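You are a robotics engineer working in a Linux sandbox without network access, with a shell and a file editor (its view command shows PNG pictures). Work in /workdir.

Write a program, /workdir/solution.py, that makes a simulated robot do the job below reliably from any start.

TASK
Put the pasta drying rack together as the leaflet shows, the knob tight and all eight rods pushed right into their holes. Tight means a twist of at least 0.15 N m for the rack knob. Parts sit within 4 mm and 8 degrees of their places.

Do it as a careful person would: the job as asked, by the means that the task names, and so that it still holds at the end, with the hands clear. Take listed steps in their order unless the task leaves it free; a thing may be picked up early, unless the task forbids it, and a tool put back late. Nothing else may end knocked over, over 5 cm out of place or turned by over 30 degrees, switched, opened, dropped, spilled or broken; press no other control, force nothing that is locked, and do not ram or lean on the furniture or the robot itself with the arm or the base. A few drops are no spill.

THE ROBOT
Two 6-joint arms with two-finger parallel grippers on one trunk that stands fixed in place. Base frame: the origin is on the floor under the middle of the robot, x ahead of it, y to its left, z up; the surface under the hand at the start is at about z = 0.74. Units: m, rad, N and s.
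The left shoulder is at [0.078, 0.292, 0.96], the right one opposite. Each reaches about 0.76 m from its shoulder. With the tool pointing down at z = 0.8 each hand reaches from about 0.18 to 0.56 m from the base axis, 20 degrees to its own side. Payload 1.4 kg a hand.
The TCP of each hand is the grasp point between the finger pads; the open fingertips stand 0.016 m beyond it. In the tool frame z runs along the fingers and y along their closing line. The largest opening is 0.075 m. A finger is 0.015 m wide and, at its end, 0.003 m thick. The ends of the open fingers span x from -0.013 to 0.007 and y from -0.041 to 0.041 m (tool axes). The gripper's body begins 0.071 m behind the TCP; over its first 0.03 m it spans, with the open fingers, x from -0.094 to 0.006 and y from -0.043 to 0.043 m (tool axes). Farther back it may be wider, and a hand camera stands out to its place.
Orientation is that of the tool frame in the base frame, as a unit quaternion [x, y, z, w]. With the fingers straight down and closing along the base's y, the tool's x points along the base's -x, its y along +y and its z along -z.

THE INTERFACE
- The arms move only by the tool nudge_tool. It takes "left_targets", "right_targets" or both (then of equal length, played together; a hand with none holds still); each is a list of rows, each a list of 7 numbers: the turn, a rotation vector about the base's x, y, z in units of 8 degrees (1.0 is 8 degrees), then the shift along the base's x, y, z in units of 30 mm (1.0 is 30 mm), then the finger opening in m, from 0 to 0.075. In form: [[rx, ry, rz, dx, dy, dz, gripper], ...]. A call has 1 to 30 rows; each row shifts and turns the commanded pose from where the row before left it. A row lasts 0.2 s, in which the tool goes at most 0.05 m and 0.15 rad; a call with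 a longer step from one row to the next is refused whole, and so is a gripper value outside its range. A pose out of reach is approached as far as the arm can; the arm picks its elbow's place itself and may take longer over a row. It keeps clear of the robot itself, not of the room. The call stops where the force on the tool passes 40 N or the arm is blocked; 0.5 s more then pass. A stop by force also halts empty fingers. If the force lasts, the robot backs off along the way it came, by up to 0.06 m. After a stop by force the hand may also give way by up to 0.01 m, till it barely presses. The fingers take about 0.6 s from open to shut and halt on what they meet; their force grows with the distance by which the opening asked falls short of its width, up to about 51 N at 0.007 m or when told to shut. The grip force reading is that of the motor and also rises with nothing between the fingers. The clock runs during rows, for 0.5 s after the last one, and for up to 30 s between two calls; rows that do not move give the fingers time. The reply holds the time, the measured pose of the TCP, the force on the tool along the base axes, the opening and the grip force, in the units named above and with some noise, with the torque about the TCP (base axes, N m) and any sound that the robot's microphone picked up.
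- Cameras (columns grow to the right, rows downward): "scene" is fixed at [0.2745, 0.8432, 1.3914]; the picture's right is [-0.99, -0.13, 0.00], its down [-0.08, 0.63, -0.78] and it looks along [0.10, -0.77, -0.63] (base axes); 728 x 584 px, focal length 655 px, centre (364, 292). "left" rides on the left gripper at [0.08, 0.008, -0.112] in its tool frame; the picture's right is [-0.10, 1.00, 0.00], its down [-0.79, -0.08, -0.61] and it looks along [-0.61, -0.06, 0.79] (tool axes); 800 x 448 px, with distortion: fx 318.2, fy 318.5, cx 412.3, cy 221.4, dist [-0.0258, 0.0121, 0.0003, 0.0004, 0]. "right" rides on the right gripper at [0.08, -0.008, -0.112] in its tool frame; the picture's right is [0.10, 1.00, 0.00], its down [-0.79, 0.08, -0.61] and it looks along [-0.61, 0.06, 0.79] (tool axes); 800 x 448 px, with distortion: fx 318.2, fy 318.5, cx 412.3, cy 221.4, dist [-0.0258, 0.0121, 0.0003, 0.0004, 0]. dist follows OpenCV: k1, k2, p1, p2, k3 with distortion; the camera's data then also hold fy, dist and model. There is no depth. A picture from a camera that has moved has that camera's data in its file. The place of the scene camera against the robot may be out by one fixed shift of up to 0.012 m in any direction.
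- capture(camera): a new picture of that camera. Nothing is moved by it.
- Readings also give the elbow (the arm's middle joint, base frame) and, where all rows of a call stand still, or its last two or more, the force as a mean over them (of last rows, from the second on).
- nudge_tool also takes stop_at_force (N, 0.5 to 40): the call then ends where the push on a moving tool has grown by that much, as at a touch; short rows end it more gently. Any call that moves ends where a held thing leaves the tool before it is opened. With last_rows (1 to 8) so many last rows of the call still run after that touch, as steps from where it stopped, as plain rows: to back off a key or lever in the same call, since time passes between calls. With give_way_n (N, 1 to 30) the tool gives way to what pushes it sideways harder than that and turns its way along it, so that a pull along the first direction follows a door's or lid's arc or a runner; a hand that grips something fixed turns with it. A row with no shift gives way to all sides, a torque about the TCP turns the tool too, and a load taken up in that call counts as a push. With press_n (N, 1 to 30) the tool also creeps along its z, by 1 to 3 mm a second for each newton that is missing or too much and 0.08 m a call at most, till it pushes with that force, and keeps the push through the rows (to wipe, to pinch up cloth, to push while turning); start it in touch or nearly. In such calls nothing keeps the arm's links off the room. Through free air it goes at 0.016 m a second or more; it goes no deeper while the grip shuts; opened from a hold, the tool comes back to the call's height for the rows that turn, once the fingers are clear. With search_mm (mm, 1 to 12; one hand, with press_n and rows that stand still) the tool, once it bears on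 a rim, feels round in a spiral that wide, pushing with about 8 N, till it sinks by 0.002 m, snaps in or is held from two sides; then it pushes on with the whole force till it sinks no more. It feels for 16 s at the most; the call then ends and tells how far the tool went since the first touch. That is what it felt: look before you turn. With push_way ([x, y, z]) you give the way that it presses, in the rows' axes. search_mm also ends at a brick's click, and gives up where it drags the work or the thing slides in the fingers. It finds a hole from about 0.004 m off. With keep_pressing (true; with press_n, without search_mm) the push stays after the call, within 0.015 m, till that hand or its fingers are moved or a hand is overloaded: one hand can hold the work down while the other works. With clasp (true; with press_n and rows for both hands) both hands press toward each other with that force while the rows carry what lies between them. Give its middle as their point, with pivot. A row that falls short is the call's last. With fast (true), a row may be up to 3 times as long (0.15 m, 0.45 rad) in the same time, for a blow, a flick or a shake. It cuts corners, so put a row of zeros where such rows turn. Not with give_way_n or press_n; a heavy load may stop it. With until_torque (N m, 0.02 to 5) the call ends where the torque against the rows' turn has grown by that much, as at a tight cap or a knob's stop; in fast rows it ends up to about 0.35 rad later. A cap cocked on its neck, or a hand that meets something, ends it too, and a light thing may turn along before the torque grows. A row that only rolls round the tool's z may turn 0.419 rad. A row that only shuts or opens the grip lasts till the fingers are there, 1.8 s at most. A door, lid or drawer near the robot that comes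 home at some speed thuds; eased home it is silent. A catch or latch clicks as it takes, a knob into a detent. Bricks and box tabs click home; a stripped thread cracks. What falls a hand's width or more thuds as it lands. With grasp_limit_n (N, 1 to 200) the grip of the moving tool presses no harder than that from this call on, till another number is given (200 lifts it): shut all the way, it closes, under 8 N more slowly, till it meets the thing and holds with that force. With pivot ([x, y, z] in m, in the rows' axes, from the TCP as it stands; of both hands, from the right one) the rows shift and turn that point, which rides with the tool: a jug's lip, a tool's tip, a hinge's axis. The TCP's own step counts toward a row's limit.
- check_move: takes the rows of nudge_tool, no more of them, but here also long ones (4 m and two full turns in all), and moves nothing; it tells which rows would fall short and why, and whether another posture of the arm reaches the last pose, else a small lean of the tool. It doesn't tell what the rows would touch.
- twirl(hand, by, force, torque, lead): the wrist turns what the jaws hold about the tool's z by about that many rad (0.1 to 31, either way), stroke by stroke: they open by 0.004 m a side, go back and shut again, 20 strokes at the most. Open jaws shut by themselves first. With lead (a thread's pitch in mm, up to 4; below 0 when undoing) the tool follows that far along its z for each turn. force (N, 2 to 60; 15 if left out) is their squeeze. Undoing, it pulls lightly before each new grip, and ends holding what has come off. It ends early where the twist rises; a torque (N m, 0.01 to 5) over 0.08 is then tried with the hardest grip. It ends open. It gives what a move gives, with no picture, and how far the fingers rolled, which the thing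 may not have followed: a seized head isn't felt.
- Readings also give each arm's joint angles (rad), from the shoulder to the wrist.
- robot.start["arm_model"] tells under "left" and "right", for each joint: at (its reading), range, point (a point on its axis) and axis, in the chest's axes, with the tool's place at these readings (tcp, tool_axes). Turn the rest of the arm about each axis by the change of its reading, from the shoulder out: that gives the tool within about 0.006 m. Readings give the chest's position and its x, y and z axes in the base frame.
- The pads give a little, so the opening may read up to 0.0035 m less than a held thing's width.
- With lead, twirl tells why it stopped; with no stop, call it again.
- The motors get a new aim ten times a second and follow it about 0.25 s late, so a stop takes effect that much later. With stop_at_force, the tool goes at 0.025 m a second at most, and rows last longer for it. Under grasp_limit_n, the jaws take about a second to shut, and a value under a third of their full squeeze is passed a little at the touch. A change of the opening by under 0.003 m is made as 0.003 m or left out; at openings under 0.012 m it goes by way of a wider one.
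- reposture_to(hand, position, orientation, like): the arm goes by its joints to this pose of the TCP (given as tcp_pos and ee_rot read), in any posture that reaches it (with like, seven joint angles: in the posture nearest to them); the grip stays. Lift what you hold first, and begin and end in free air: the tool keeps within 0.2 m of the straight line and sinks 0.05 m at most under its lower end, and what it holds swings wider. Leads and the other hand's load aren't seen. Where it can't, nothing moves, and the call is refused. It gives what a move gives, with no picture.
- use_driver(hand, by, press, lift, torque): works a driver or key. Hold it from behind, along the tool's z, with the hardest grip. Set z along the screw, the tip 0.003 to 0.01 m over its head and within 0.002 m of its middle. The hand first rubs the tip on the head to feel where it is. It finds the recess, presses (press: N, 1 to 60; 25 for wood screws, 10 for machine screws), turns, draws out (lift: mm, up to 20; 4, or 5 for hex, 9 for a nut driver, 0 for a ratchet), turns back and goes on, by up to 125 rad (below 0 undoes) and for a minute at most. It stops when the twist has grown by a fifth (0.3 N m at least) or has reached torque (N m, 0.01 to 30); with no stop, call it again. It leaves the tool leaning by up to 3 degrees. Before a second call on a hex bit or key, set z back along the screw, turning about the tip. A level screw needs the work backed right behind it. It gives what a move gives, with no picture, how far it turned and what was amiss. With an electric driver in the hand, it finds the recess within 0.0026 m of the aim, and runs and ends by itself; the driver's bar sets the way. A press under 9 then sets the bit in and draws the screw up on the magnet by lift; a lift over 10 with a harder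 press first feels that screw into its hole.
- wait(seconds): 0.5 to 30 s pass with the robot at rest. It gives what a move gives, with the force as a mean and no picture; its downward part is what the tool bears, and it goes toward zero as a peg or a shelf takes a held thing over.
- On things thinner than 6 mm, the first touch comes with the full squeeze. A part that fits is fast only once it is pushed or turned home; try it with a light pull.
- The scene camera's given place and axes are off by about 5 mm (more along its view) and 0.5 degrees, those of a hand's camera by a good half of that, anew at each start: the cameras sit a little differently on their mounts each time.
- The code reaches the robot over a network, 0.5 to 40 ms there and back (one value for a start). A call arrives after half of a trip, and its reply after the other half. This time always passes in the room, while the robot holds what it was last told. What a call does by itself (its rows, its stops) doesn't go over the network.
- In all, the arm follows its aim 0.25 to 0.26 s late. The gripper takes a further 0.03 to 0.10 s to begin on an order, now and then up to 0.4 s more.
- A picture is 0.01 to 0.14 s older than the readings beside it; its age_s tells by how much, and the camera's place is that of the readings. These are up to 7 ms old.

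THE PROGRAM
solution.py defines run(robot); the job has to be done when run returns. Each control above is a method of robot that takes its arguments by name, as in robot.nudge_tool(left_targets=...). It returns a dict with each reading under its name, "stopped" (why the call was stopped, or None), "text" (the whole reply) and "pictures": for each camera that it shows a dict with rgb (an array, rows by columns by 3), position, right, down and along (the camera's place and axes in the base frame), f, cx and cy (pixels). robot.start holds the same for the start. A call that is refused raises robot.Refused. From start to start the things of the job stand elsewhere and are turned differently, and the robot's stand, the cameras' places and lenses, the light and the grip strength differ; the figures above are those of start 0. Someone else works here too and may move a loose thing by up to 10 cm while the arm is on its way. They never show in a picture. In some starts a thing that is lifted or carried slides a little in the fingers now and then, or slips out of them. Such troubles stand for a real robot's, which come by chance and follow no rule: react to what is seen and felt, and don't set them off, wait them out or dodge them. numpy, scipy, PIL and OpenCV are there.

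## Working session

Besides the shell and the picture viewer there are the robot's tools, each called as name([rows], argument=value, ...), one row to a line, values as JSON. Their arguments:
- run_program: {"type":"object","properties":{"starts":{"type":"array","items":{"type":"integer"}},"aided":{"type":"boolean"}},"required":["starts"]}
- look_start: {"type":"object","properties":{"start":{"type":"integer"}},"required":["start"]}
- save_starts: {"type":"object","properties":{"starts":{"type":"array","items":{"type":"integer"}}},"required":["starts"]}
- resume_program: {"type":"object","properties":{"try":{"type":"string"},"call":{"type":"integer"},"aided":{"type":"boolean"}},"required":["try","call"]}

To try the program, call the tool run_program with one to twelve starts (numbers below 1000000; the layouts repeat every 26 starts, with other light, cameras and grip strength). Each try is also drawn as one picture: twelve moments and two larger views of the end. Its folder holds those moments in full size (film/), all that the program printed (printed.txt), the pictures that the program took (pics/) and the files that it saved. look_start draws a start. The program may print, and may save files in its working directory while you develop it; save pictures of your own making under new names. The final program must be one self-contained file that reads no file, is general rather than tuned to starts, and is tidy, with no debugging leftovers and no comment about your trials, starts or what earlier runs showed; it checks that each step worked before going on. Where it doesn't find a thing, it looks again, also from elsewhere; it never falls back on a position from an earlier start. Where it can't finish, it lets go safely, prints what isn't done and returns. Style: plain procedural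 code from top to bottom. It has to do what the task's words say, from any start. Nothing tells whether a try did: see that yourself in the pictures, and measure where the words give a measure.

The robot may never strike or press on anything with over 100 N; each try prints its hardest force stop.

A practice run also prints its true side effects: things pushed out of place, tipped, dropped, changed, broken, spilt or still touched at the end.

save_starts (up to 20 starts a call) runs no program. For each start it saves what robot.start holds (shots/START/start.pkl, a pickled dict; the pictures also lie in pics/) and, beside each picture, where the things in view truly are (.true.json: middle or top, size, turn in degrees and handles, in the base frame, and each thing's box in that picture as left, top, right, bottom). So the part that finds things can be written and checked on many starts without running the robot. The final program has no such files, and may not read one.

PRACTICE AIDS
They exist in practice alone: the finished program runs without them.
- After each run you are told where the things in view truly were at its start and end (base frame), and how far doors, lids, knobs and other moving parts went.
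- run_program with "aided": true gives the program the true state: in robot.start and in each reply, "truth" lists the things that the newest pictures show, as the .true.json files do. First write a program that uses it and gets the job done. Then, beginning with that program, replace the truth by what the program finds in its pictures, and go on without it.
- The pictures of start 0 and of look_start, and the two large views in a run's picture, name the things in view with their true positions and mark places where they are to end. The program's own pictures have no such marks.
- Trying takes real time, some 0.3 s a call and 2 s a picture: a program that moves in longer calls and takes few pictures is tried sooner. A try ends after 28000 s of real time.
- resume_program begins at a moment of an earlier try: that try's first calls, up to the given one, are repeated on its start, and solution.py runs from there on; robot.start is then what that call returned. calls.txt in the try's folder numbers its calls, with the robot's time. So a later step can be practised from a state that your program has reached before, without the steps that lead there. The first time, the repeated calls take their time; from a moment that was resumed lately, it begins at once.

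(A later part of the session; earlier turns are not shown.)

```bash
cd /workdir; cat src/motion.py src/looking.py
```

```text
# ---------------------------------------------------------------- moving soft, rubbing joints

FRICTION = np.array([4.0, 11.0, 7.5, 5.5, 6.0, 4.7]) * 1e-3
JOINT_STEP = np.array([0.12, 0.14, 0.16, 0.14, 0.15, 0.2])
LEVER = np.array([0.55, 0.6, 0.45, 0.3, 0.2, 0.15])
MASS = {LOWER: 0.14, UPPER: 0.14, POST: 0.08, RED: 0.05, GREEN: 0.05, SPACER: 0.015, KNOB: 0.015}
AIM_LOST = np.diag([0.015] * 3 + [0.05] * 3) ** 2
ARMS_APART = 0.02
OPEN = 0.075


class Setback(Exception):
    """A step did not go as planned."""


def read_joints(reply, hand):
    """The joint readings, sharpened with the more finely given place of the TCP."""
    q = np.delete(np.array(reply[hand + "_joint angles"], float), 2)
    J = jacobian(hand, q)[:3]
    return q + J.T @ np.linalg.solve(J @ J.T + 0.06 * np.eye(3), reply[hand + "_tcp_pos"] - forward(hand, q)[:3, 3])


def begin(robot):
    start = robot.start
    WORLD.update({"robot": robot, "P": np.zeros((SIZE, SIZE)), "table tint": {}, "rests": [], "leaflet": None, "site": None,
                  "rack": [], "tight": False, "pair": {}, "chosen": {}, "holes": {}, "home": set(), "inspected": False,
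                  "failures": 0, "chance": np.random.default_rng(1)})
    THINGS.clear()
    for hand in SIDE:
        q = read_joints(start, hand)
        ARMS[hand] = {"q": q, "aim": forward(hand, q), "errors": ARM_ERRORS.copy(), "way": np.zeros(6), "load": np.zeros(6), "push": np.zeros(6),
                      "friction": FRICTION.copy(), "droop": np.zeros(6),
                      "lag doubt": np.diag(np.concatenate([0.25 * FRICTION, np.full(6, 0.002), np.full(6, 0.004)]) ** 2),
                      "width": start[hand + "_grip_width"], "opening": OPEN,
                      "mount": inv(forward(hand, q)) @ stated_pose(start["pictures"][hand])}
        WORLD["P"][SLOT[hand], SLOT[hand]] = arm_doubt(hand)
    put("scene", stated_pose(start["pictures"]["scene"]), [0.008] * 3 + [0.008] * 3)


def ask(control, **arguments):
    """Calls one of the robot's controls and takes in the readings of its reply."""
    reply = getattr(WORLD["robot"], control)(**arguments)
    for hand in SIDE:
        note_joints(hand, read_joints(reply, hand))
        ARMS[hand]["width"] = reply[hand + "_grip_width"]
    return reply


def carried(hand):
    return [name for name in THINGS if carrier(name) == hand]


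def load_torque(hand, q, push):
    """The torque on the joints from what the hand carries, and from its push on the world: a force and a moment at the TCP."""
    torque = -jacobian(hand, q).T @ push
    for name in carried(hand):
        if THINGS[name]["parent"] == hand:
            torque -= 9.81 * MASS.get(name, 0.007) * jacobian(hand, q, THINGS[name]["T"][:3, 3])[2]
    return torque


def play(aims, **options):
    """Sends each hand's commanded poses, a row each; returns the last reply."""
    count = max(len(poses) for poses in aims.values())
    rows = {}
    for hand, poses in aims.items():
        poses = [ARMS[hand]["aim"]] + poses + poses[-1:] * (count - len(poses))
        rows[hand] = [np.roll(step_between(A, B), 3) / np.repeat([np.radians(8), 0.03], 3) for A, B in zip(poses, poses[1:])]
    pieces = [int(max(max(np.linalg.norm(r[i][:3]) / 1.07, np.linalg.norm(r[i][3:]) / 1.66) for r in rows.values())) + 1 for i in range(count)]
    rows = {hand: [[*map(float, row / n), ARMS[hand]["opening"]] for row, n in zip(rows[hand], pieces) for _ in range(n)] for hand in rows}
    for first in range(0, sum(pieces), 30):
        reply = ask("nudge_tool", **{hand + "_targets": rows[hand][first:first + 30] for hand in rows}, **options)
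        if "out of reach" in reply["text"]:
            reply["stopped"] = reply["stopped"] or "an arm fell short"
        if reply["stopped"]:
            for hand in aims:
                lose_aim(hand)
            return reply
    for hand in aims:
        ARMS[hand]["aim"] = aims[hand][-1]
    return reply


def lose_aim(hand):
    """After the robot has set the commanded pose by itself, it is taken to lie where the tool is."""
    ARMS[hand]["aim"] = forward(hand, ARMS[hand]["q"])
    ARMS[hand]["lag doubt"][12:, 12:] += AIM_LOST


def joint_lag(hand):
    """How far each joint is commanded beyond where it is."""
    arm = ARMS[hand]
    return np.linalg.solve(jacobian(hand, true_joints(hand)), step_between(forward(hand, arm["q"]), arm["aim"]))


def pull_on(hand):
    """How far each joint is pulled towards slipping, from -1 to 1."""
    arm = ARMS[hand]
    return np.clip((joint_lag(hand) - arm["droop"] + load_torque(hand, true_joints(hand), arm["push"]) / STIFFNESS) / arm["friction"], -1, 1)


def leading_aims(hand, Q, push):
    """Commanded poses that lead the wanted joint angles by droop, load and friction, while the push changes to a new one.

    Also gives how each joint is last pulled."""
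    arm, last, pull, aims = ARMS[hand], true_joints(hand), pull_on(hand), []
    for q, reading, wrench in zip(Q, readings_for(hand, Q), np.linspace(arm["push"], push, len(Q) + 1)[1:]):
        pull = np.clip(pull + (q - last) / 0.001, -1, 1)
        lead = arm["droop"] + arm["friction"] * pull - load_torque(hand, q, wrench) / STIFFNESS
        aims.append(displaced(forward(hand, reading), jacobian(hand, q) @ lead))
        last = q
    return aims, pull


def learn_lag(hand, pull, steps):
    """Refines the joints' friction and droop, and the commanded pose itself, from where a move through free air has ended."""
    arm = ARMS[hand]
    way, P = np.abs(steps).sum(0), arm["lag doubt"]
    keep = np.repeat([1, np.exp(-way.sum()), 1], 6)
    fresh = np.concatenate([0.1 * FRICTION * min(way.sum(), 1), np.sqrt(1 - keep[6:12] ** 2) * [2, 3, 4, 4, 2, 2] * 1e-3, np.full(6, 1e-4)])
    P = P * np.outer(keep, keep) + np.diag(fresh ** 2)
    guess = keep * np.concatenate([arm["friction"], arm["droop"], np.zeros(6)])
    used = (np.abs(pull) == 1) & (way > 0.0015)
    J = jacobian(hand, true_joints(hand))
    H, weakest = np.hstack([np.diag(pull), np.eye(6), np.linalg.inv(J)])[used], np.linalg.svd(J)[2][-1, used]
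    noise = np.eye(len(H)) * (0.0013 + 0.04 * np.abs(steps[-2:]).max()) ** 2 + 0.007 ** 2 * np.outer(weakest, weakest)
    miss = (joint_lag(hand) + arm["load"] / STIFFNESS)[used] - H @ guess
    if miss @ np.linalg.solve(H @ P @ H.T + noise, miss) > 60:
        P[12:, 12:] += AIM_LOST
    gain = np.linalg.solve(H @ P @ H.T + noise, H @ P).T
    guess = guess + gain @ miss
    arm.update({"friction": np.clip(guess[:6], 0.4 * FRICTION, 2.2 * FRICTION), "droop": guess[6:12],
                "aim": displaced(arm["aim"], -guess[12:]), "lag doubt": P - gain @ H @ P})


def follow(paths, free=True, pushes=None, fingers_first=False, **options):
    """Leads each hand along rows of joint angles, at whose end it pushes as given. A stop that was not asked for is a setback."""
    starts = {hand: true_joints(hand) for hand in paths}
    pushes = pushes or dict.fromkeys(paths, np.zeros(6))
    led = {hand: leading_aims(hand, Q, pushes[hand]) for hand, Q in paths.items()}
    reply = play({hand: [ARMS[hand]["aim"]] * fingers_first + aims for hand, (aims, _) in led.items()}, **options)
    for hand, Q in paths.items():
        push = np.zeros(6) if reply["stopped"] else pushes[hand]
        ARMS[hand].update(push=push, load=load_torque(hand, ARMS[hand]["q"], push))
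        if free and not reply["stopped"]:
            learn_lag(hand, led[hand][1], np.diff([starts[hand], *Q], axis=0))
    if reply["stopped"] and not options:
        raise Setback("a move was stopped: %s" % reply["stopped"])
    return reply


def timed(hand, Q, pace=1.0):
    """Rows along a line of joint angles that start and end gently, and over which the joints' errors change slowly."""
    poses = forward(hand, Q)
    steps = np.array([step_between(A, B) for A, B in zip(poses, poses[1:])])
    effort = np.max([np.linalg.norm(steps[:, :3], axis=1) / 0.04, np.linalg.norm(steps[:, 3:], axis=1) / 0.125,
                     np.abs(np.diff(Q, axis=0) / JOINT_STEP).max(1)], 0) / pace
    effort = np.maximum(effort, np.abs(np.diff(Q - readings_for(hand, Q), axis=0)).max(1) / 0.014) + 1e-6
    along = np.concatenate([[0], np.cumsum(effort)])
    count = int(np.ceil(along[-1] + 1.4))
    steps = np.minimum(1, np.minimum(0.45 * np.arange(1, count + 1), 0.28 * np.arange(count, 0, -1)))
    return np.column_stack([np.interp(np.cumsum(steps) / steps.sum() * along[-1], along, column) for column in np.transpose(Q)])


def reached(hand, poses):
    """The joint angles for poses of the tool."""
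    Q, room = joints_for(hand, np.asarray(poses))
    if room.min() < 0.012:
        raise Setback("a pose lies out of the %s arm's reach" % hand)
    return Q


def rows_through(hand, poses, pace):
    return timed(hand, np.vstack([true_joints(hand), reached(hand, poses)]), pace)


def straight_rows(hand, T, pace):
    A = tool_pose(hand)
    step = step_between(A, T)
    count = int(np.linalg.norm(step / np.repeat([0.012, 0.08], 3))) + 1
    return rows_through(hand, [displaced(A, step * (i + 1) / count) for i in range(count)], pace)


def go_straight(hand, T, pace=0.5, free=True):
    return follow({hand: straight_rows(hand, T, pace)}, free)


def fine_step(hand, T, point, weights):
    """The joint step that best brings the tool to T, seeing that every joint that moves lands a little off, more so if it turns back.

    The point is in the tool frame; the weights turn its miss, and that of the tool's turn, into shares of what is allowed."""
    miss = weights @ step_between(tool_pose(hand) @ pose(point), T @ pose(point))
    J = weights @ jacobian(hand, true_joints(hand), point)
    best, pull = (miss @ miss, np.zeros(6)), pull_on(hand)
    for used in list(product((False, True), repeat=6))[1:]:
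        K, step = J[:, list(used)], np.zeros(6)
        step[list(used)] = np.linalg.solve(K.T @ K + 50 * np.eye(K.shape[1]), K.T @ miss)
        landing = np.multiply(used, 0.0008 + 0.08 * ARMS[hand]["friction"] * np.abs(np.sign(step) - pull))
        cost = np.sum((J @ step - miss) ** 2) + np.sum((J * landing) ** 2)
        if cost < best[0] and np.abs(step[list(used)]).min() > 0.002:
            best = (cost, step)
    return np.linalg.norm(miss), best[1]


def allowing(across, along, angle, way=UP):
    """Weights for a miss across and along a way, and for a miss in the turn."""
    return block_diag((np.eye(3) - np.outer(way, way)) / across + np.outer(way, way) / along, np.eye(3) / angle)


def settle(aims, tries=2):
    """Corrects each hand that is farther from its aim (pose, point, weights) than is allowed."""
    for _ in range(tries):
        steps = {hand: fine_step(hand, *aim) for hand, aim in aims.items()}
        paths = {hand: timed(hand, true_joints(hand) + [0 * step, step], 0.5) if miss > 12 else [true_joints(hand) + step]
                 for hand, (miss, step) in steps.items() if miss > 1 and step.any()}
        if paths:
            follow(paths)


def grip(hand, opening):
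    """Opens or shuts the fingers where they are."""
    ARMS[hand]["opening"] = opening
    play({hand: [ARMS[hand]["aim"]]})


# ---------------------------------------------------------------- keeping clear of things

def fixture_boxes():
    """The leaflet and the rods' rests, each a plate with two ridges."""
    boxes = [] if WORLD["leaflet"] is None else [(WORLD["leaflet"], np.array([0.055, 0.23, 0.16]))]
    for rest in WORLD["rests"]:
        boxes.append((rest @ pose([0, 0, 0.003]), np.array([0.06, 0.09, 0.003])))
        boxes += [(rest @ pose([x, 0, 0.01]), np.array([0.006, 0.088, 0.01])) for x in (-0.046, 0.046)]
    return boxes


def obstacles(skip=()):
    return [box for name in known() if name not in skip for box in part_boxes(name, where(name))] + fixture_boxes()


def balls_of(name, T):
    return np.column_stack([apply(T, SHAPES[name]["balls"][:, :3]), SHAPES[name]["balls"][:, 3]])


def load_balls(hand):
    return np.vstack([NO_BALLS] + [balls_of(name, inv(tool_pose(hand)) @ where(name)) for name in carried(hand)])


def arm_gaps(hand, centres, radii, other):
    """For each set of an arm's balls, the gap to the other arm at its rows of joint angles."""
    others, sizes = arm_balls(OTHER[hand], np.asarray(other), ARMS[OTHER[hand]]["width"])
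    apart = (cdist(centres.reshape(-1, 3), others.reshape(-1, 3)) - np.tile(sizes, len(others))).min(1)
    return (apart.reshape(len(centres), -1) - radii).min(1) - ARMS_APART


def gaps(hand, Q, width, boxes, extra=NO_BALLS, other=()):
    """For each set of joint angles, the least gap (up to 0.05 m) between the arm with extra balls and the table, the trunk,
    the boxes and the other arm at its rows of joint angles. The arm's bulk keeps farther off than the fingers do."""
    Q = np.asarray(Q)
    centres, radii = arm_balls(hand, Q.reshape(-1, 6), width, extra)
    radii = radii + np.where(radii > 0.0185, 0.005, 0)
    front = FINGER_BALLS + len(PALM) + len(extra) + 3
    gap = (np.minimum(box_distance(centres, boxes), centres[..., 2] - TABLE) - radii).min(1)
    gap = np.minimum(gap, (box_distance(centres[:, :front], TRUNK_BOXES) - radii[:front]).min(1))
    if len(other):
        gap = np.minimum(gap, arm_gaps(hand, centres, radii, other))
    return np.minimum(gap, 0.05).reshape(Q.shape[:-1])


def joint_line(vias):
    pieces = [np.linspace(a, b, int(np.abs(b - a) @ LEVER / 0.03) + 2)[1:] for a, b in zip(vias, vias[1:])]
    return np.vstack([vias[0]] + pieces)


def route(hand, goal, margin=0.03):
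    """A line of joint angles from where the arm is to the goal that keeps clear of everything."""
    start, chance = true_joints(hand), WORLD["chance"]
    around = max(ARMS[hand]["width"], ARMS[hand]["opening"]), obstacles(carried(hand)), load_balls(hand), [true_joints(OTHER[hand])]
    ends = gaps(hand, [start, goal], *around)
    low, high = np.minimum(LOW + [0.2, 0.2, 1.2, 0.2, 0.2, 0.2], np.minimum(start, goal)), np.maximum(HIGH - 0.2, np.maximum(start, goal))

    def shortfall(vias):
        Q = joint_line([start] + vias + [goal])
        tools = forward(hand, Q)[:, :3, 3]
        need = np.minimum(*[end - 0.002 + 0.25 * np.linalg.norm(tools - tools[i], axis=1) for i, end in ((0, ends[0]), (-1, ends[1]))])
        lack = np.minimum(need, margin) - gaps(hand, Q, *around)
        return 60 * max(lack.max(), 0) + 0.1 * np.abs(np.diff(Q, axis=0)).max(1).sum(), lack.max(), vias

    def raised(q, up, back):
        T = forward(hand, q)
        T = shifted(T, up * UP - back * unit((T[:3, 3] - arm_base(hand)) * [1, 1, 0]))
        return np.clip(solve_arm(hand, T)[0], low, high)

    best = shortfall([])
    for attempt in range(260):
        if best[1] <= 0 and (not best[2] or attempt >= 10) or best[1] < 0.3 * margin and attempt >= 100:
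            break
        if attempt < 10 or attempt % 3 == 0 or not best[2]:
            up, back = chance.uniform(0, 0.04 + 0.03 * min(attempt, 8), 2), chance.uniform(-0.02, 0.03 * min(attempt, 8), 2)
            f = chance.uniform(0, 0.4)
            vias = [raised(start + f * (goal - start), up[0], back[0]), raised(goal + f * (start - goal), up[1], back[1])]
        else:
            vias = [np.clip(q + chance.normal(0, chance.choice([0.06, 0.15, 0.4]), 6) * chance.integers(0, 2, 6), low, high) for q in best[2]]
        best = min(best, shortfall(vias), key=lambda b: b[0])
    if best[1] > 0.7 * margin:
        raise Setback("the %s arm finds no clear way" % hand)
    return joint_line([start] + best[2] + [goal])


def travel(hand, T):
    follow({hand: timed(hand, route(hand, reached(hand, T)))})


def back_off(hands, distance=0.05):
    """Draws the hands back along their fingers, as far as they can reach."""
    paths = {}
    for hand in hands:
        poses = np.array([backed(tool_pose(hand), d) for d in np.arange(distance, 0, -0.01)[::-1]])
        poses = poses[np.minimum.accumulate(joints_for(hand, poses)[1]) > 0.012]
        paths[hand] = rows_through(hand, poses, 0.5) if len(poses) else [true_joints(hand)]
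    follow(paths)


def stand_back(hand):
    T = pose([0.3, 0.42 * SIDE[hand], 1.0], tool_axes(0.2 * SIDE[hand], 0.25))
    if np.linalg.norm(tool_pose(hand)[:3, 3] - T[:3, 3]) > 0.03:
        travel(hand, T)


# ---------------------------------------------------------------- looking

OVERVIEWS = [(0.30, 0.23, 1.0, -8, 4), (0.40, 0.24, 0.98, -45, 12), (0.36, 0.30, 0.96, 22, 6), (0.44, 0.14, 0.99, -25, 22),
             (0.29, 0.15, 0.95, -55, -4), (0.33, 0.40, 0.96, -15, -2)]
AGREES = 0.62


def picture(camera):
    return develop(WORLD["robot"].capture(camera=camera)["pictures"][camera], camera)


def overview_pose(hand, index):
    x, y, z, heading, lean = OVERVIEWS[index]
    return pose([x, y * SIDE[hand], z], tool_axes(np.radians(heading) * SIDE[hand], np.radians(lean)))


def search_missing(pic, fallen=False):
    """Enters the parts that are not known and that this picture shows."""
    before = known()
    search(pic, [name for name in missing() if name not in RODS], fallen)
    if len(WORLD["rests"]) < 2:
        search_rests(pic)
    else:
        for rod in [name for name in missing() if name in RODS]:
            search(pic, [rod], fallen, 0.8)
    if len(known()) > len(before):
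        measure(pic, [name for name in known() if name not in before])


def tell_bars_apart(pic, evidence):
    """From straight above the two bars look alike; slanting views show which has its notch upward.

    Adds this picture's to the evidence that they are named rightly, and swaps them where it falls below zero."""
    if LOWER in THINGS and UPPER in THINGS:
        places, poses = {name: THINGS.pop(name) for name in (LOWER, UPPER)}, {}
        for name, other in ((LOWER, UPPER), (UPPER, LOWER)):
            scores = [try_place(pic, bar, places[name]["T"], [0.002, 0.002, 0.001, 0.005, 0.005, 0.01])[0] for bar in (name, other)]
            evidence += (scores[0] - scores[1]) * (max(scores) > 0.7)
            poses[other] = places[name]["T"]
        THINGS.update(places)
        if evidence < 0:
            for name, T in poses.items():
                enter(name, T)
    return abs(evidence)


def survey():
    """Finds the table, the leaflet and all parts, and learns how the arms and cameras truly stand."""
    pic = develop(WORLD["robot"].start["pictures"]["scene"], "scene")
    leaflets, edges, evidence = [find_leaflet(pic)], [find_table_edge(pic)], 0.0
    WORLD["leaflet"] = leaflets[0][1]
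    search_missing(pic)
    for index in range(len(OVERVIEWS)):
        for hand in SIDE:
            if index > 2:
                travel(OTHER[hand], overview_pose(OTHER[hand], 0))
            travel(hand, overview_pose(hand, index))
            pic = picture(hand)
            aim_camera(pic, known())
            if sum(score > 0.75 for score in measure(pic, known()).values()) >= 2:
                search_missing(pic)
                evidence = tell_bars_apart(pic, evidence)
        pic = picture("scene")
        measure(pic, known())
        search_missing(pic)
        if index < 2:
            leaflets.append(find_leaflet(pic))
            edges.append(find_table_edge(pic))
            WORLD["leaflet"] = max(leaflets, key=lambda found: found[0])[1]
        if index >= 1 and not missing():
            break
    if missing():
        raise Setback("not found: %s" % ", ".join(missing()))
    places = np.array([where(name)[:3, 3] for name in known()])
    WORLD["table"] = min(max(edges)[1], places[:, 0].min()), places[:, 1].min() - 0.06, places[:, 1].max() + 0.06


def compare(pic, names, others=3):
    """Measures the named things in a picture, with a few near them that steady the camera's pose; returns how well they agree."""
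    eye = camera_state(pic)[0][:3, 3]
    rest = sorted(view_of(pic, [name for name in known() if name not in names]), key=lambda name: np.linalg.norm(where(name)[:3, 3] - eye))
    scores = measure(pic, list(names) + rest[:others], AGREES)
    return [scores.get(name, 0.0) for name in names]


def look(camera, names):
    return compare(picture(camera), names)


def viewing_pose(hand, point, heading, lean, distance, angle):
    """The tool's pose from which its camera sees a point at a distance, so many degrees off the fingers' direction."""
    R = tool_axes(heading, np.radians(lean))
    sight = np.array([-np.sin(np.radians(angle)), 0, np.cos(np.radians(angle))])
    return pose(point - R @ (ARMS[hand]["mount"][:3, 3] + distance * sight), R)


def seen_from(hand, q, names, point):
    """How much of the named things' edges near a point the hand's camera would see from these joint angles."""
    now, ARMS[hand]["q"] = ARMS[hand]["q"], readings_for(hand, q)
    views = view_of(dict(WORLD["robot"].start["pictures"][hand], camera=hand), names)
    ARMS[hand]["q"] = now
    return [views[name]["weight"] @ np.exp(-np.linalg.norm(apply(where(name), views[name]["X"]) - point, axis=1) / 0.08)
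            if name in views else 0.0 for name in names]


def watch(hand, names, point, coming=()):
    """Takes a hand to where its camera has a good view of the named things near a point, across the other camera's view.

    The other arm may yet go to the joint angles in coming."""
    tilts = (25, 40, 55) if point[2] < TABLE + 0.1 else (55, 70)
    views = list(product((0, 25, -25, 50, -50, 75, -75), tilts, (0.2, 0.24, 0.3, 0.38)))
    poses = np.array([viewing_pose(hand, point, bearing(hand, point) + np.radians(swing), lean, distance, 17) for swing, lean, distance in views])
    Q, room = joints_for(hand, poses)
    gap = gaps(hand, Q, OPEN, obstacles(carried(hand)), load_balls(hand), [true_joints(OTHER[hand]), *coming])
    other_sight = unit(camera_state({"camera": OTHER[hand]})[0][:3, 3] - point)
    options = []
    for i in np.flatnonzero((room > 0.08) & (gap > 0.02)):
        repeat = abs(unit(apply(poses[i], ARMS[hand]["mount"][:3, 3]) - point) @ other_sight)
        options.append((4 * views[i][2] + 1.5 * repeat + 0.25 * np.abs(Q[i] - ARMS[hand]["q"]).max(), i))
    if not options:
        raise Setback("the %s hand finds no place to look from" % hand)
    best = min((cost - np.log(np.add(seen_from(hand, Q[i], names, point), 1)).sum(), i) for cost, i in sorted(options)[:25])[1]
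    ARMS[hand]["opening"] = ARMS[hand]["opening"] if carried(hand) else OPEN
    travel(hand, poses[best])
```

```bash
cd /workdir; cat src/dev.py; cat src/shapes.py
```

```text
# ================================================================ development only
import pickle, time, os, sys, json, traceback
np.set_printoptions(precision=2, suppress=True, linewidth=200)
DEV = {"calls": 0, "t": 0.0, "pics": 0, "log": None, "t0": time.time()}
SHORT = {LOWER: "LO", UPPER: "UP", POST: "PO", RED: "RE", SPACER: "SP", GREEN: "GR", KNOB: "KN", **{r: "r%d" % (i + 1) for i, r in enumerate(RODS)}}


def log(*a):
    if DEV["log"] is None:
        DEV["log"] = open("log.txt", "w")
    DEV["log"].write("[%d %.0fs|%.0f] " % (DEV["calls"], DEV["t"], time.time() - DEV["t0"]) + " ".join(map(str, a)) + "\n"); DEV["log"].flush()


_print = print
def print(*a):
    log("PRINT", *a); _print("[%d]" % DEV["calls"], *a)
    if sys.exc_info()[0]: log("AT", " < ".join(f.name for f in traceback.extract_tb(sys.exc_info()[2])[::-1] if f.name != "g"))


def show(T):
    return "%s %s" % ((T[:3, 3] * 1e3).round(1), np.degrees(turn_vector(T)).round(1))


class Counted:
    def __init__(self, robot):
        self.robot, self.start, self.Refused = robot, robot.start, robot.Refused

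    def __getattr__(self, name):
        def call(**kw):
            reply = getattr(self.robot, name)(**kw)
            DEV["calls"] += 1
            DEV["t"] = reply.get("t", DEV["t"])
            DEV["reply"] = reply
            if "truth" in reply:
                DEV["truth"] = reply["truth"]
                if name == "capture":
                    open("truth.jsonl", "a").write(json.dumps([DEV["calls"], reply["truth"]]) + "\n")
            if reply.get("stopped"):
                log("STOPPED", name, reply["stopped"])
            extra = [l for l in reply["text"].split("\n") if not l.startswith(("t:", "left_", "right_", "chest", "left joints", "right joints"))]
            if extra and name != "capture":
                log("TEXT", name, " | ".join(extra)[:400])
            return reply
        return call


def overlay(pic, names, tag):
    im = cv2.resize(pic["rgb"], None, fx=1.5, fy=1.5, interpolation=cv2.INTER_CUBIC)
    for S in view_of(pic, names).values():
        for u, v in S["uv"]:
            cv2.circle(im, (int(round((u * 1.5 + .25) * 4)), int(round((v * 1.5 + .25) * 4))), 4, (0, 255, 255), -1, cv2.LINE_AA, 2)
    os.makedirs("ov", exist_ok=True)
    cv2.imwrite("ov/%03d_%s%s.jpg" % (DEV["calls"], pic["camera"], tag), im[..., ::-1], [cv2.IMWRITE_JPEG_QUALITY, 85])


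def checkpoint(tag=""):
    os.makedirs("ck", exist_ok=True)
    start = {"pictures": {c: {k: (v if k != "rgb" else np.zeros(v.shape[:2] + (0,))) for k, v in p.items()} for c, p in WORLD["robot"].start["pictures"].items()}}
    pickle.dump((ARMS, THINGS, {k: v for k, v in WORLD.items() if k != "robot"}, start), open("ck/%03d%s.pkl" % (DEV["calls"], tag), "wb"))


def resume(robot, path):
    arms, things, world, start = pickle.load(open(path, "rb"))
    begin(robot) if "left" in robot.start.get("pictures", {}) else None
    ARMS.update(arms); THINGS.clear(); THINGS.update(things); WORLD.update(world)
    WORLD["robot"] = robot
    robot.start = start
    DEV["calls"] = int(os.path.basename(path).split("_")[0].split(".")[0])


def held_note():
    out = []
    for hand in SIDE:
        for n in carried(hand):
            if n in SEAT and SEAT[n][0] in WORLD["rack"] and off_seat(n)[0] < 0.02:
                s = step_between(nearest_turn(n, seat(n)), where(n))
                out.append("%s %s %s" % (SHORT[n], (1e3 * s[:3]).round(1), np.degrees(s[3:]).round(1)))
            if n in RODS and hand in WORLD["pair"] and np.linalg.norm(tip_in(n, WORLD["pair"][hand])) < 0.04:
                out.append("%s %s" % (SHORT[n], (1e3 * tip_in(n, WORLD["pair"][hand])).round(1)))
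    return " ".join(out)


_measure = measure
def measure(pic, names, need=0.62):
    if not os.path.exists("ck/%03d_m.pkl" % DEV["calls"]): checkpoint("_m")
    before = {n: inv(camera_state(pic)[0]) @ where(n) for n in names}
    scores = _measure(pic, names, need)
    C = inv(camera_state(pic)[0])
    log("  see", pic["camera"], " ".join("%s %.2f/%.1f" % (SHORT[n], s, 1e3 * np.linalg.norm((C @ where(n) - before[n])[:3, 3])) for n, s in scores.items()), "|", held_note())
    overlay(pic, known(), "")
    return scores


_follow = follow
def follow(paths, free=True, pushes=None, fingers_first=False, **options):
    reply = _follow(paths, free, pushes, fingers_first, **options)
    if not free or held_note():
        log("  move", *["%s miss %s F%s M%.2f w%.1f" % (h, (1e3 * (tool_pose(h) - stand_pose(h) @ forward(h, Q[-1]))[:3, 3]).round(1), reply[h + "_wrist_force"], reply[h + "_moment"][2], 1e3 * ARMS[h]["width"]) for h, Q in paths.items()], "|", held_note())
    return reply


def brief(a):
    if isinstance(a, str): return SHORT.get(a, a)
    if isinstance(a, np.ndarray) and a.shape == (4, 4): return show(a)
    if isinstance(a, (float, bool, tuple)) or isinstance(a, np.ndarray) and a.size <= 6: return str(a)
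    return ""


def logged(name, after=None):
    f = globals()[name]
    def g(*a, **k):
        if not after: log(name.upper(), *map(brief, a))
        r = f(*a, **k)
        if after: log(" ", name, after(r, *a))
        return r
    globals()[name] = g


for _n in "survey pick take_hold set_down move_aside draw_in make_way fit_on tighten turn_rack push_pair retake_rod inspect get_clear join_rack forget give_up".split(): logged(_n)
logged("choose_site", lambda r: show(WORLD["site"]) + str(WORLD["table"]) + "".join("\n    %s trim %s off %s" % (h, 1e3 * ARMS[h]["errors"][TRIM], 1e3 * ARMS[h]["errors"][OFFSET]) for h in SIDE))
logged("check_knob", lambda r, h: round(r * 1e3, 1))
logged("search_in_hand", lambda r, p, n, s: (r, show(THINGS[n]["T"])))
logged("check_rods", lambda r, c, rods: [(SHORT[rod], (1e3 * tip_in(rod, hole)).round(1).tolist()) for hole, rod in WORLD["holes"].items() if rod in rods])
logged("seated", lambda r, n: (SHORT[n], r, np.round(np.multiply(off_seat(n), [1e3, 1e3, 57]), 1).tolist()))
logged("enter", lambda r, n, T: SHORT[n] + " " + show(T))
logged("grip", lambda r, h, o: "%s %.1f" % (h, 1e3 * ARMS[h]["width"]))

class Abort(Exception): pass


_next_step = next_step
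def next_step():
    checkpoint(); log("STEP")
    if time.time() - DEV["t0"] > DEV.get("limit", 1500) or WORLD["failures"] > DEV.get("fails", 4):
        log("ABORT"); raise Abort()
    _next_step()


def run(robot):
    robot = Counted(robot)
    try:
        if RESUME: resume(robot, RESUME)
        else: begin(robot)
        work(robot)
        log("END"); checkpoint()
        if "truth" in DEV: picture("scene")
    except Abort:
        if "truth" in DEV: picture("scene")
    except Exception:
        log(traceback.format_exc()); raise


# ---------------------------------------------------------------- shapes of the parts

TABLE = 0.74
HUB_HALF, ROD_HALF = 0.0293, 0.07
POST_SHOULDER, POST_COLLAR, POST_NECK, POST_HEAD, POST_END = -0.1077, 0.0419, 0.0985, 0.1227, 0.135


def solid(corners):
    """The half-spaces of a convex body, repeated to a fixed count."""
    planes = ConvexHull(np.array(corners, float)).equations
    return np.resize(planes[np.unique(planes.round(5) + 0.0, axis=0, return_index=True)[1]], (10, 4))


def ring(half, z, angle=0.0, count=4):
    a = angle + (np.arange(count) + 0.5) * 2 * np.pi / count
    r = half / np.cos(np.pi / count)
    return np.column_stack([r * np.cos(a), r * np.sin(a), np.full(count, z)])


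def new_shape(colour, boxes):
    return {"colour": colour, "boxes": np.array(boxes, float), "edges": [], "solids": [], "lathe": []}


def add_edge(shape, a, b, normal_1, normal_2):
    a, b = np.array(a, float), np.array(b, float)
    count = max(1, int(np.linalg.norm(b - a) / 0.0035))
    for i in range(count):
        shape["edges"].append(np.concatenate([a + (b - a) * (i + 1) / (count + 1), unit(b - a), unit(normal_1), unit(normal_2)]))


def add_rim(shape, corners, face, bevel=0.0, hole=False):
    """The edges round a flat face, or round a hole in it."""
    for a, b in zip(corners, np.roll(corners, -1, 0)):
        add_edge(shape, a, b, face, face if hole else unit((a + b) / 2 - corners.mean(0)) + bevel * face)


def add_block(shape, half, bottom, top, angle=0.0, ends=(True, True)):
    low, high = ring(half, bottom, angle), ring(half, top, angle)
    shape["solids"].append(solid(np.vstack([low, high])))
    for i in range(4):
        R = rz(angle + i * np.pi / 2)
        add_edge(shape, low[i], high[i], R[:, 0], R[:, 1])
    if ends[0]:
        add_rim(shape, low, -UP)
    if ends[1]:
        add_rim(shape, high, UP)


def add_lathe(shape, profile):
    """A turned surface, from (radius, height) pairs that run upwards."""
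    for (r0, z0), (r1, z1) in zip(profile, profile[1:]):
        count = max(1, int(np.hypot(r1 - r0, z1 - z0) / 0.003))
        for f in (np.arange(count) + 0.5) / count:
            shape["lathe"].append([r0 + f * (r1 - r0), z0 + f * (z1 - z0), *unit([z1 - z0, r0 - r1])])


def finished(shape):
    shape["edges"] = np.reshape(shape["edges"], (-1, 12))
    shape["lathe"] = np.reshape(shape["lathe"], (-1, 4))
    shape["solids"] = np.array(shape["solids"])
    balls = []
    for box in shape["boxes"]:
        radius = box[3:].min()
        spans = [np.linspace(radius - h, h - radius, int(np.ceil(h / radius * 1.2 - 0.3))) for h in box[3:]]
        balls += [[box[0] + x, box[1] + y, box[2] + z, radius] for x in spans[0] for y in spans[1] for z in spans[2]]
    shape["balls"] = np.array(balls)
    return shape


def hub_shape(colour, bore):
    shape = new_shape(colour, [[0, 0, 0, HUB_HALF, HUB_HALF, 0.012]])
    add_block(shape, HUB_HALF, -0.012, 0.012)
    for s in (-1, 1):
        add_rim(shape, ring(bore, s * 0.012), s * UP, hole=True)
    for k in range(4):
        R = rz(k * np.pi / 2) @ ry(np.pi / 2)
        add_rim(shape, ring(0.0062, HUB_HALF, count=12) @ R.T, R[:, 2], hole=True)
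    return finished(shape)


def spacer_shape():
    shape = new_shape("white", [[0, 0, 0, 0.014, 0.014, 0.017]])
    add_block(shape, 0.014, -0.017, 0.017)
    for s in (-1, 1):
        add_rim(shape, ring(0.0086, s * 0.017), s * UP, hole=True)
    return finished(shape)


def knob_shape():
    shape = new_shape("brown", [[0, 0, 0, 0.016, 0.016, 0.016]])
    add_lathe(shape, [(0.014, z) for z in np.linspace(-0.016, -0.002, 8)])
    add_lathe(shape, [(0.016 * np.cos(a) ** 0.8, 0.0055 + 0.0105 * np.sign(a) * np.abs(np.sin(a)) ** 0.8) for a in np.linspace(-0.3, 1.5, 14)])
    add_rim(shape, ring(0.014, -0.016, count=32), -UP)
    shape["solids"].append(solid(np.vstack([ring(0.0125, -0.016, count=8), ring(0.0125, 0.011, count=8)])))
    return finished(shape)


def bar_shape(notch_up):
    shape = new_shape("wood", [[0, 0, 0, 0.12, 0.02, 0.014]])
    w, h, n, c = 0.02, 0.014, 0.0203, 0.002
    arm = [(0.07, h), (0.12, -0.002), (0.12, -h)]
    half = [(n, 0), (n, h - c), (n + c, h)] + arm if notch_up else arm + [(n + c, -h), (n, c - h), (n, 0)]
    profile = np.array(half + [(-x, z) for x, z in half[::-1]])
    ahead = np.roll(profile, -1, 0)
    normals = [unit([a[1] - b[1], 0, b[0] - a[0]]) for a, b in zip(profile, ahead)]
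    for i, (a, b) in enumerate(zip(profile, ahead)):
        for s in (-1, 1):
            add_edge(shape, (a[0], s * w, a[1]), (b[0], s * w, b[1]), normals[i], (0, s, 0))
        if abs(a[0]) != 0.07:
            add_edge(shape, (a[0], -w, a[1]), (a[0], w, a[1]), normals[i], normals[i - 1])
    far = -h if notch_up else h
    for s in (-1, 1):
        shape["solids"].append(solid([(s * x, y, z) for x, z in half + [(n, far)] for y in (-w, w)]))
    shape["solids"].append(solid([(x, y, z) for x in (-n - c, n + c) for y in (-w, w) for z in (0, far)]))
    add_rim(shape, ring(0.0083, 0 if notch_up else h), UP, hole=True)
    return finished(shape)


def post_shape():
    shape = new_shape("wood", [[0, 0, -0.0328, 0.013, 0.013, 0.0745], [0, 0, 0, 0.008, 0.008, POST_END]])
    add_block(shape, 0.008, 0.002 - POST_END, POST_SHOULDER, ends=(True, False))
    add_rim(shape, ring(0.006, -POST_END), -UP, bevel=1.0)
    add_block(shape, 0.013, POST_SHOULDER, POST_COLLAR)
    add_block(shape, 0.008, POST_COLLAR, POST_NECK, ends=(False, True))
    add_block(shape, 0.0055, POST_NECK, POST_HEAD, np.pi / 4, ends=(False, True))
    return finished(shape)


def rod_shape():
    """A rod along its own z."""
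    shape = new_shape("wood", [[0, 0, 0, 0.005, 0.005, ROD_HALF]])
    r, c = 0.005, 0.0016
    add_lathe(shape, [(r, c - ROD_HALF), (r, ROD_HALF - c)])
    for s in (-1, 1):
        add_rim(shape, ring(r - c, s * ROD_HALF, count=10), s * UP, bevel=1.0)
        corners = ring(r, s * (ROD_HALF - c), count=10)
        for a, b in zip(corners, np.roll(corners, 1, 0)):
            out = unit((a + b) * [1, 1, 0])
            add_edge(shape, a, b, out, out + s * UP)
    shape["solids"].append(solid(np.vstack([ring(0.0043, c - ROD_HALF, count=8), ring(0.0043, ROD_HALF - c, count=8)])))
    return finished(shape)


@lru_cache(maxsize=None)
def gripper_solids(width):
    """What the fingers and the gripper's body can hide, in the tool frame."""
    finger = [(-0.007, 0, 0.016), (0.006, 0, 0.016), (-0.007, 0.003, 0.016), (0.006, 0.003, 0.016),
              (0.007, 0, -0.068), (-0.074, 0, -0.068), (0.007, 0.03, -0.068), (-0.074, 0.03, -0.068)]
    bodies = [solid([(x, s * (width / 2 + y), z) for x, y, z in finger]) for s in (-1, 1)]
    return np.array(bodies + [solid([(x, y, z) for x in (-0.096, 0.007) for y in (-0.046, 0.046) for z in (-0.062, -0.105)])])


LOWER, UPPER, POST, RED, SPACER, GREEN, KNOB = ("lower foot bar", "upper foot bar", "rack post", "red hub",
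                                                "white spacer", "green hub", "rack knob")
RODS = ["drying rod %d" % (i + 1) for i in range(8)]
SHAPES = {LOWER: bar_shape(True), UPPER: bar_shape(False), POST: post_shape(), RED: hub_shape("red", 0.0083),
          SPACER: spacer_shape(), GREEN: hub_shape("green", 0.0059), KNOB: knob_shape(), **dict.fromkeys(RODS, rod_shape())}
```

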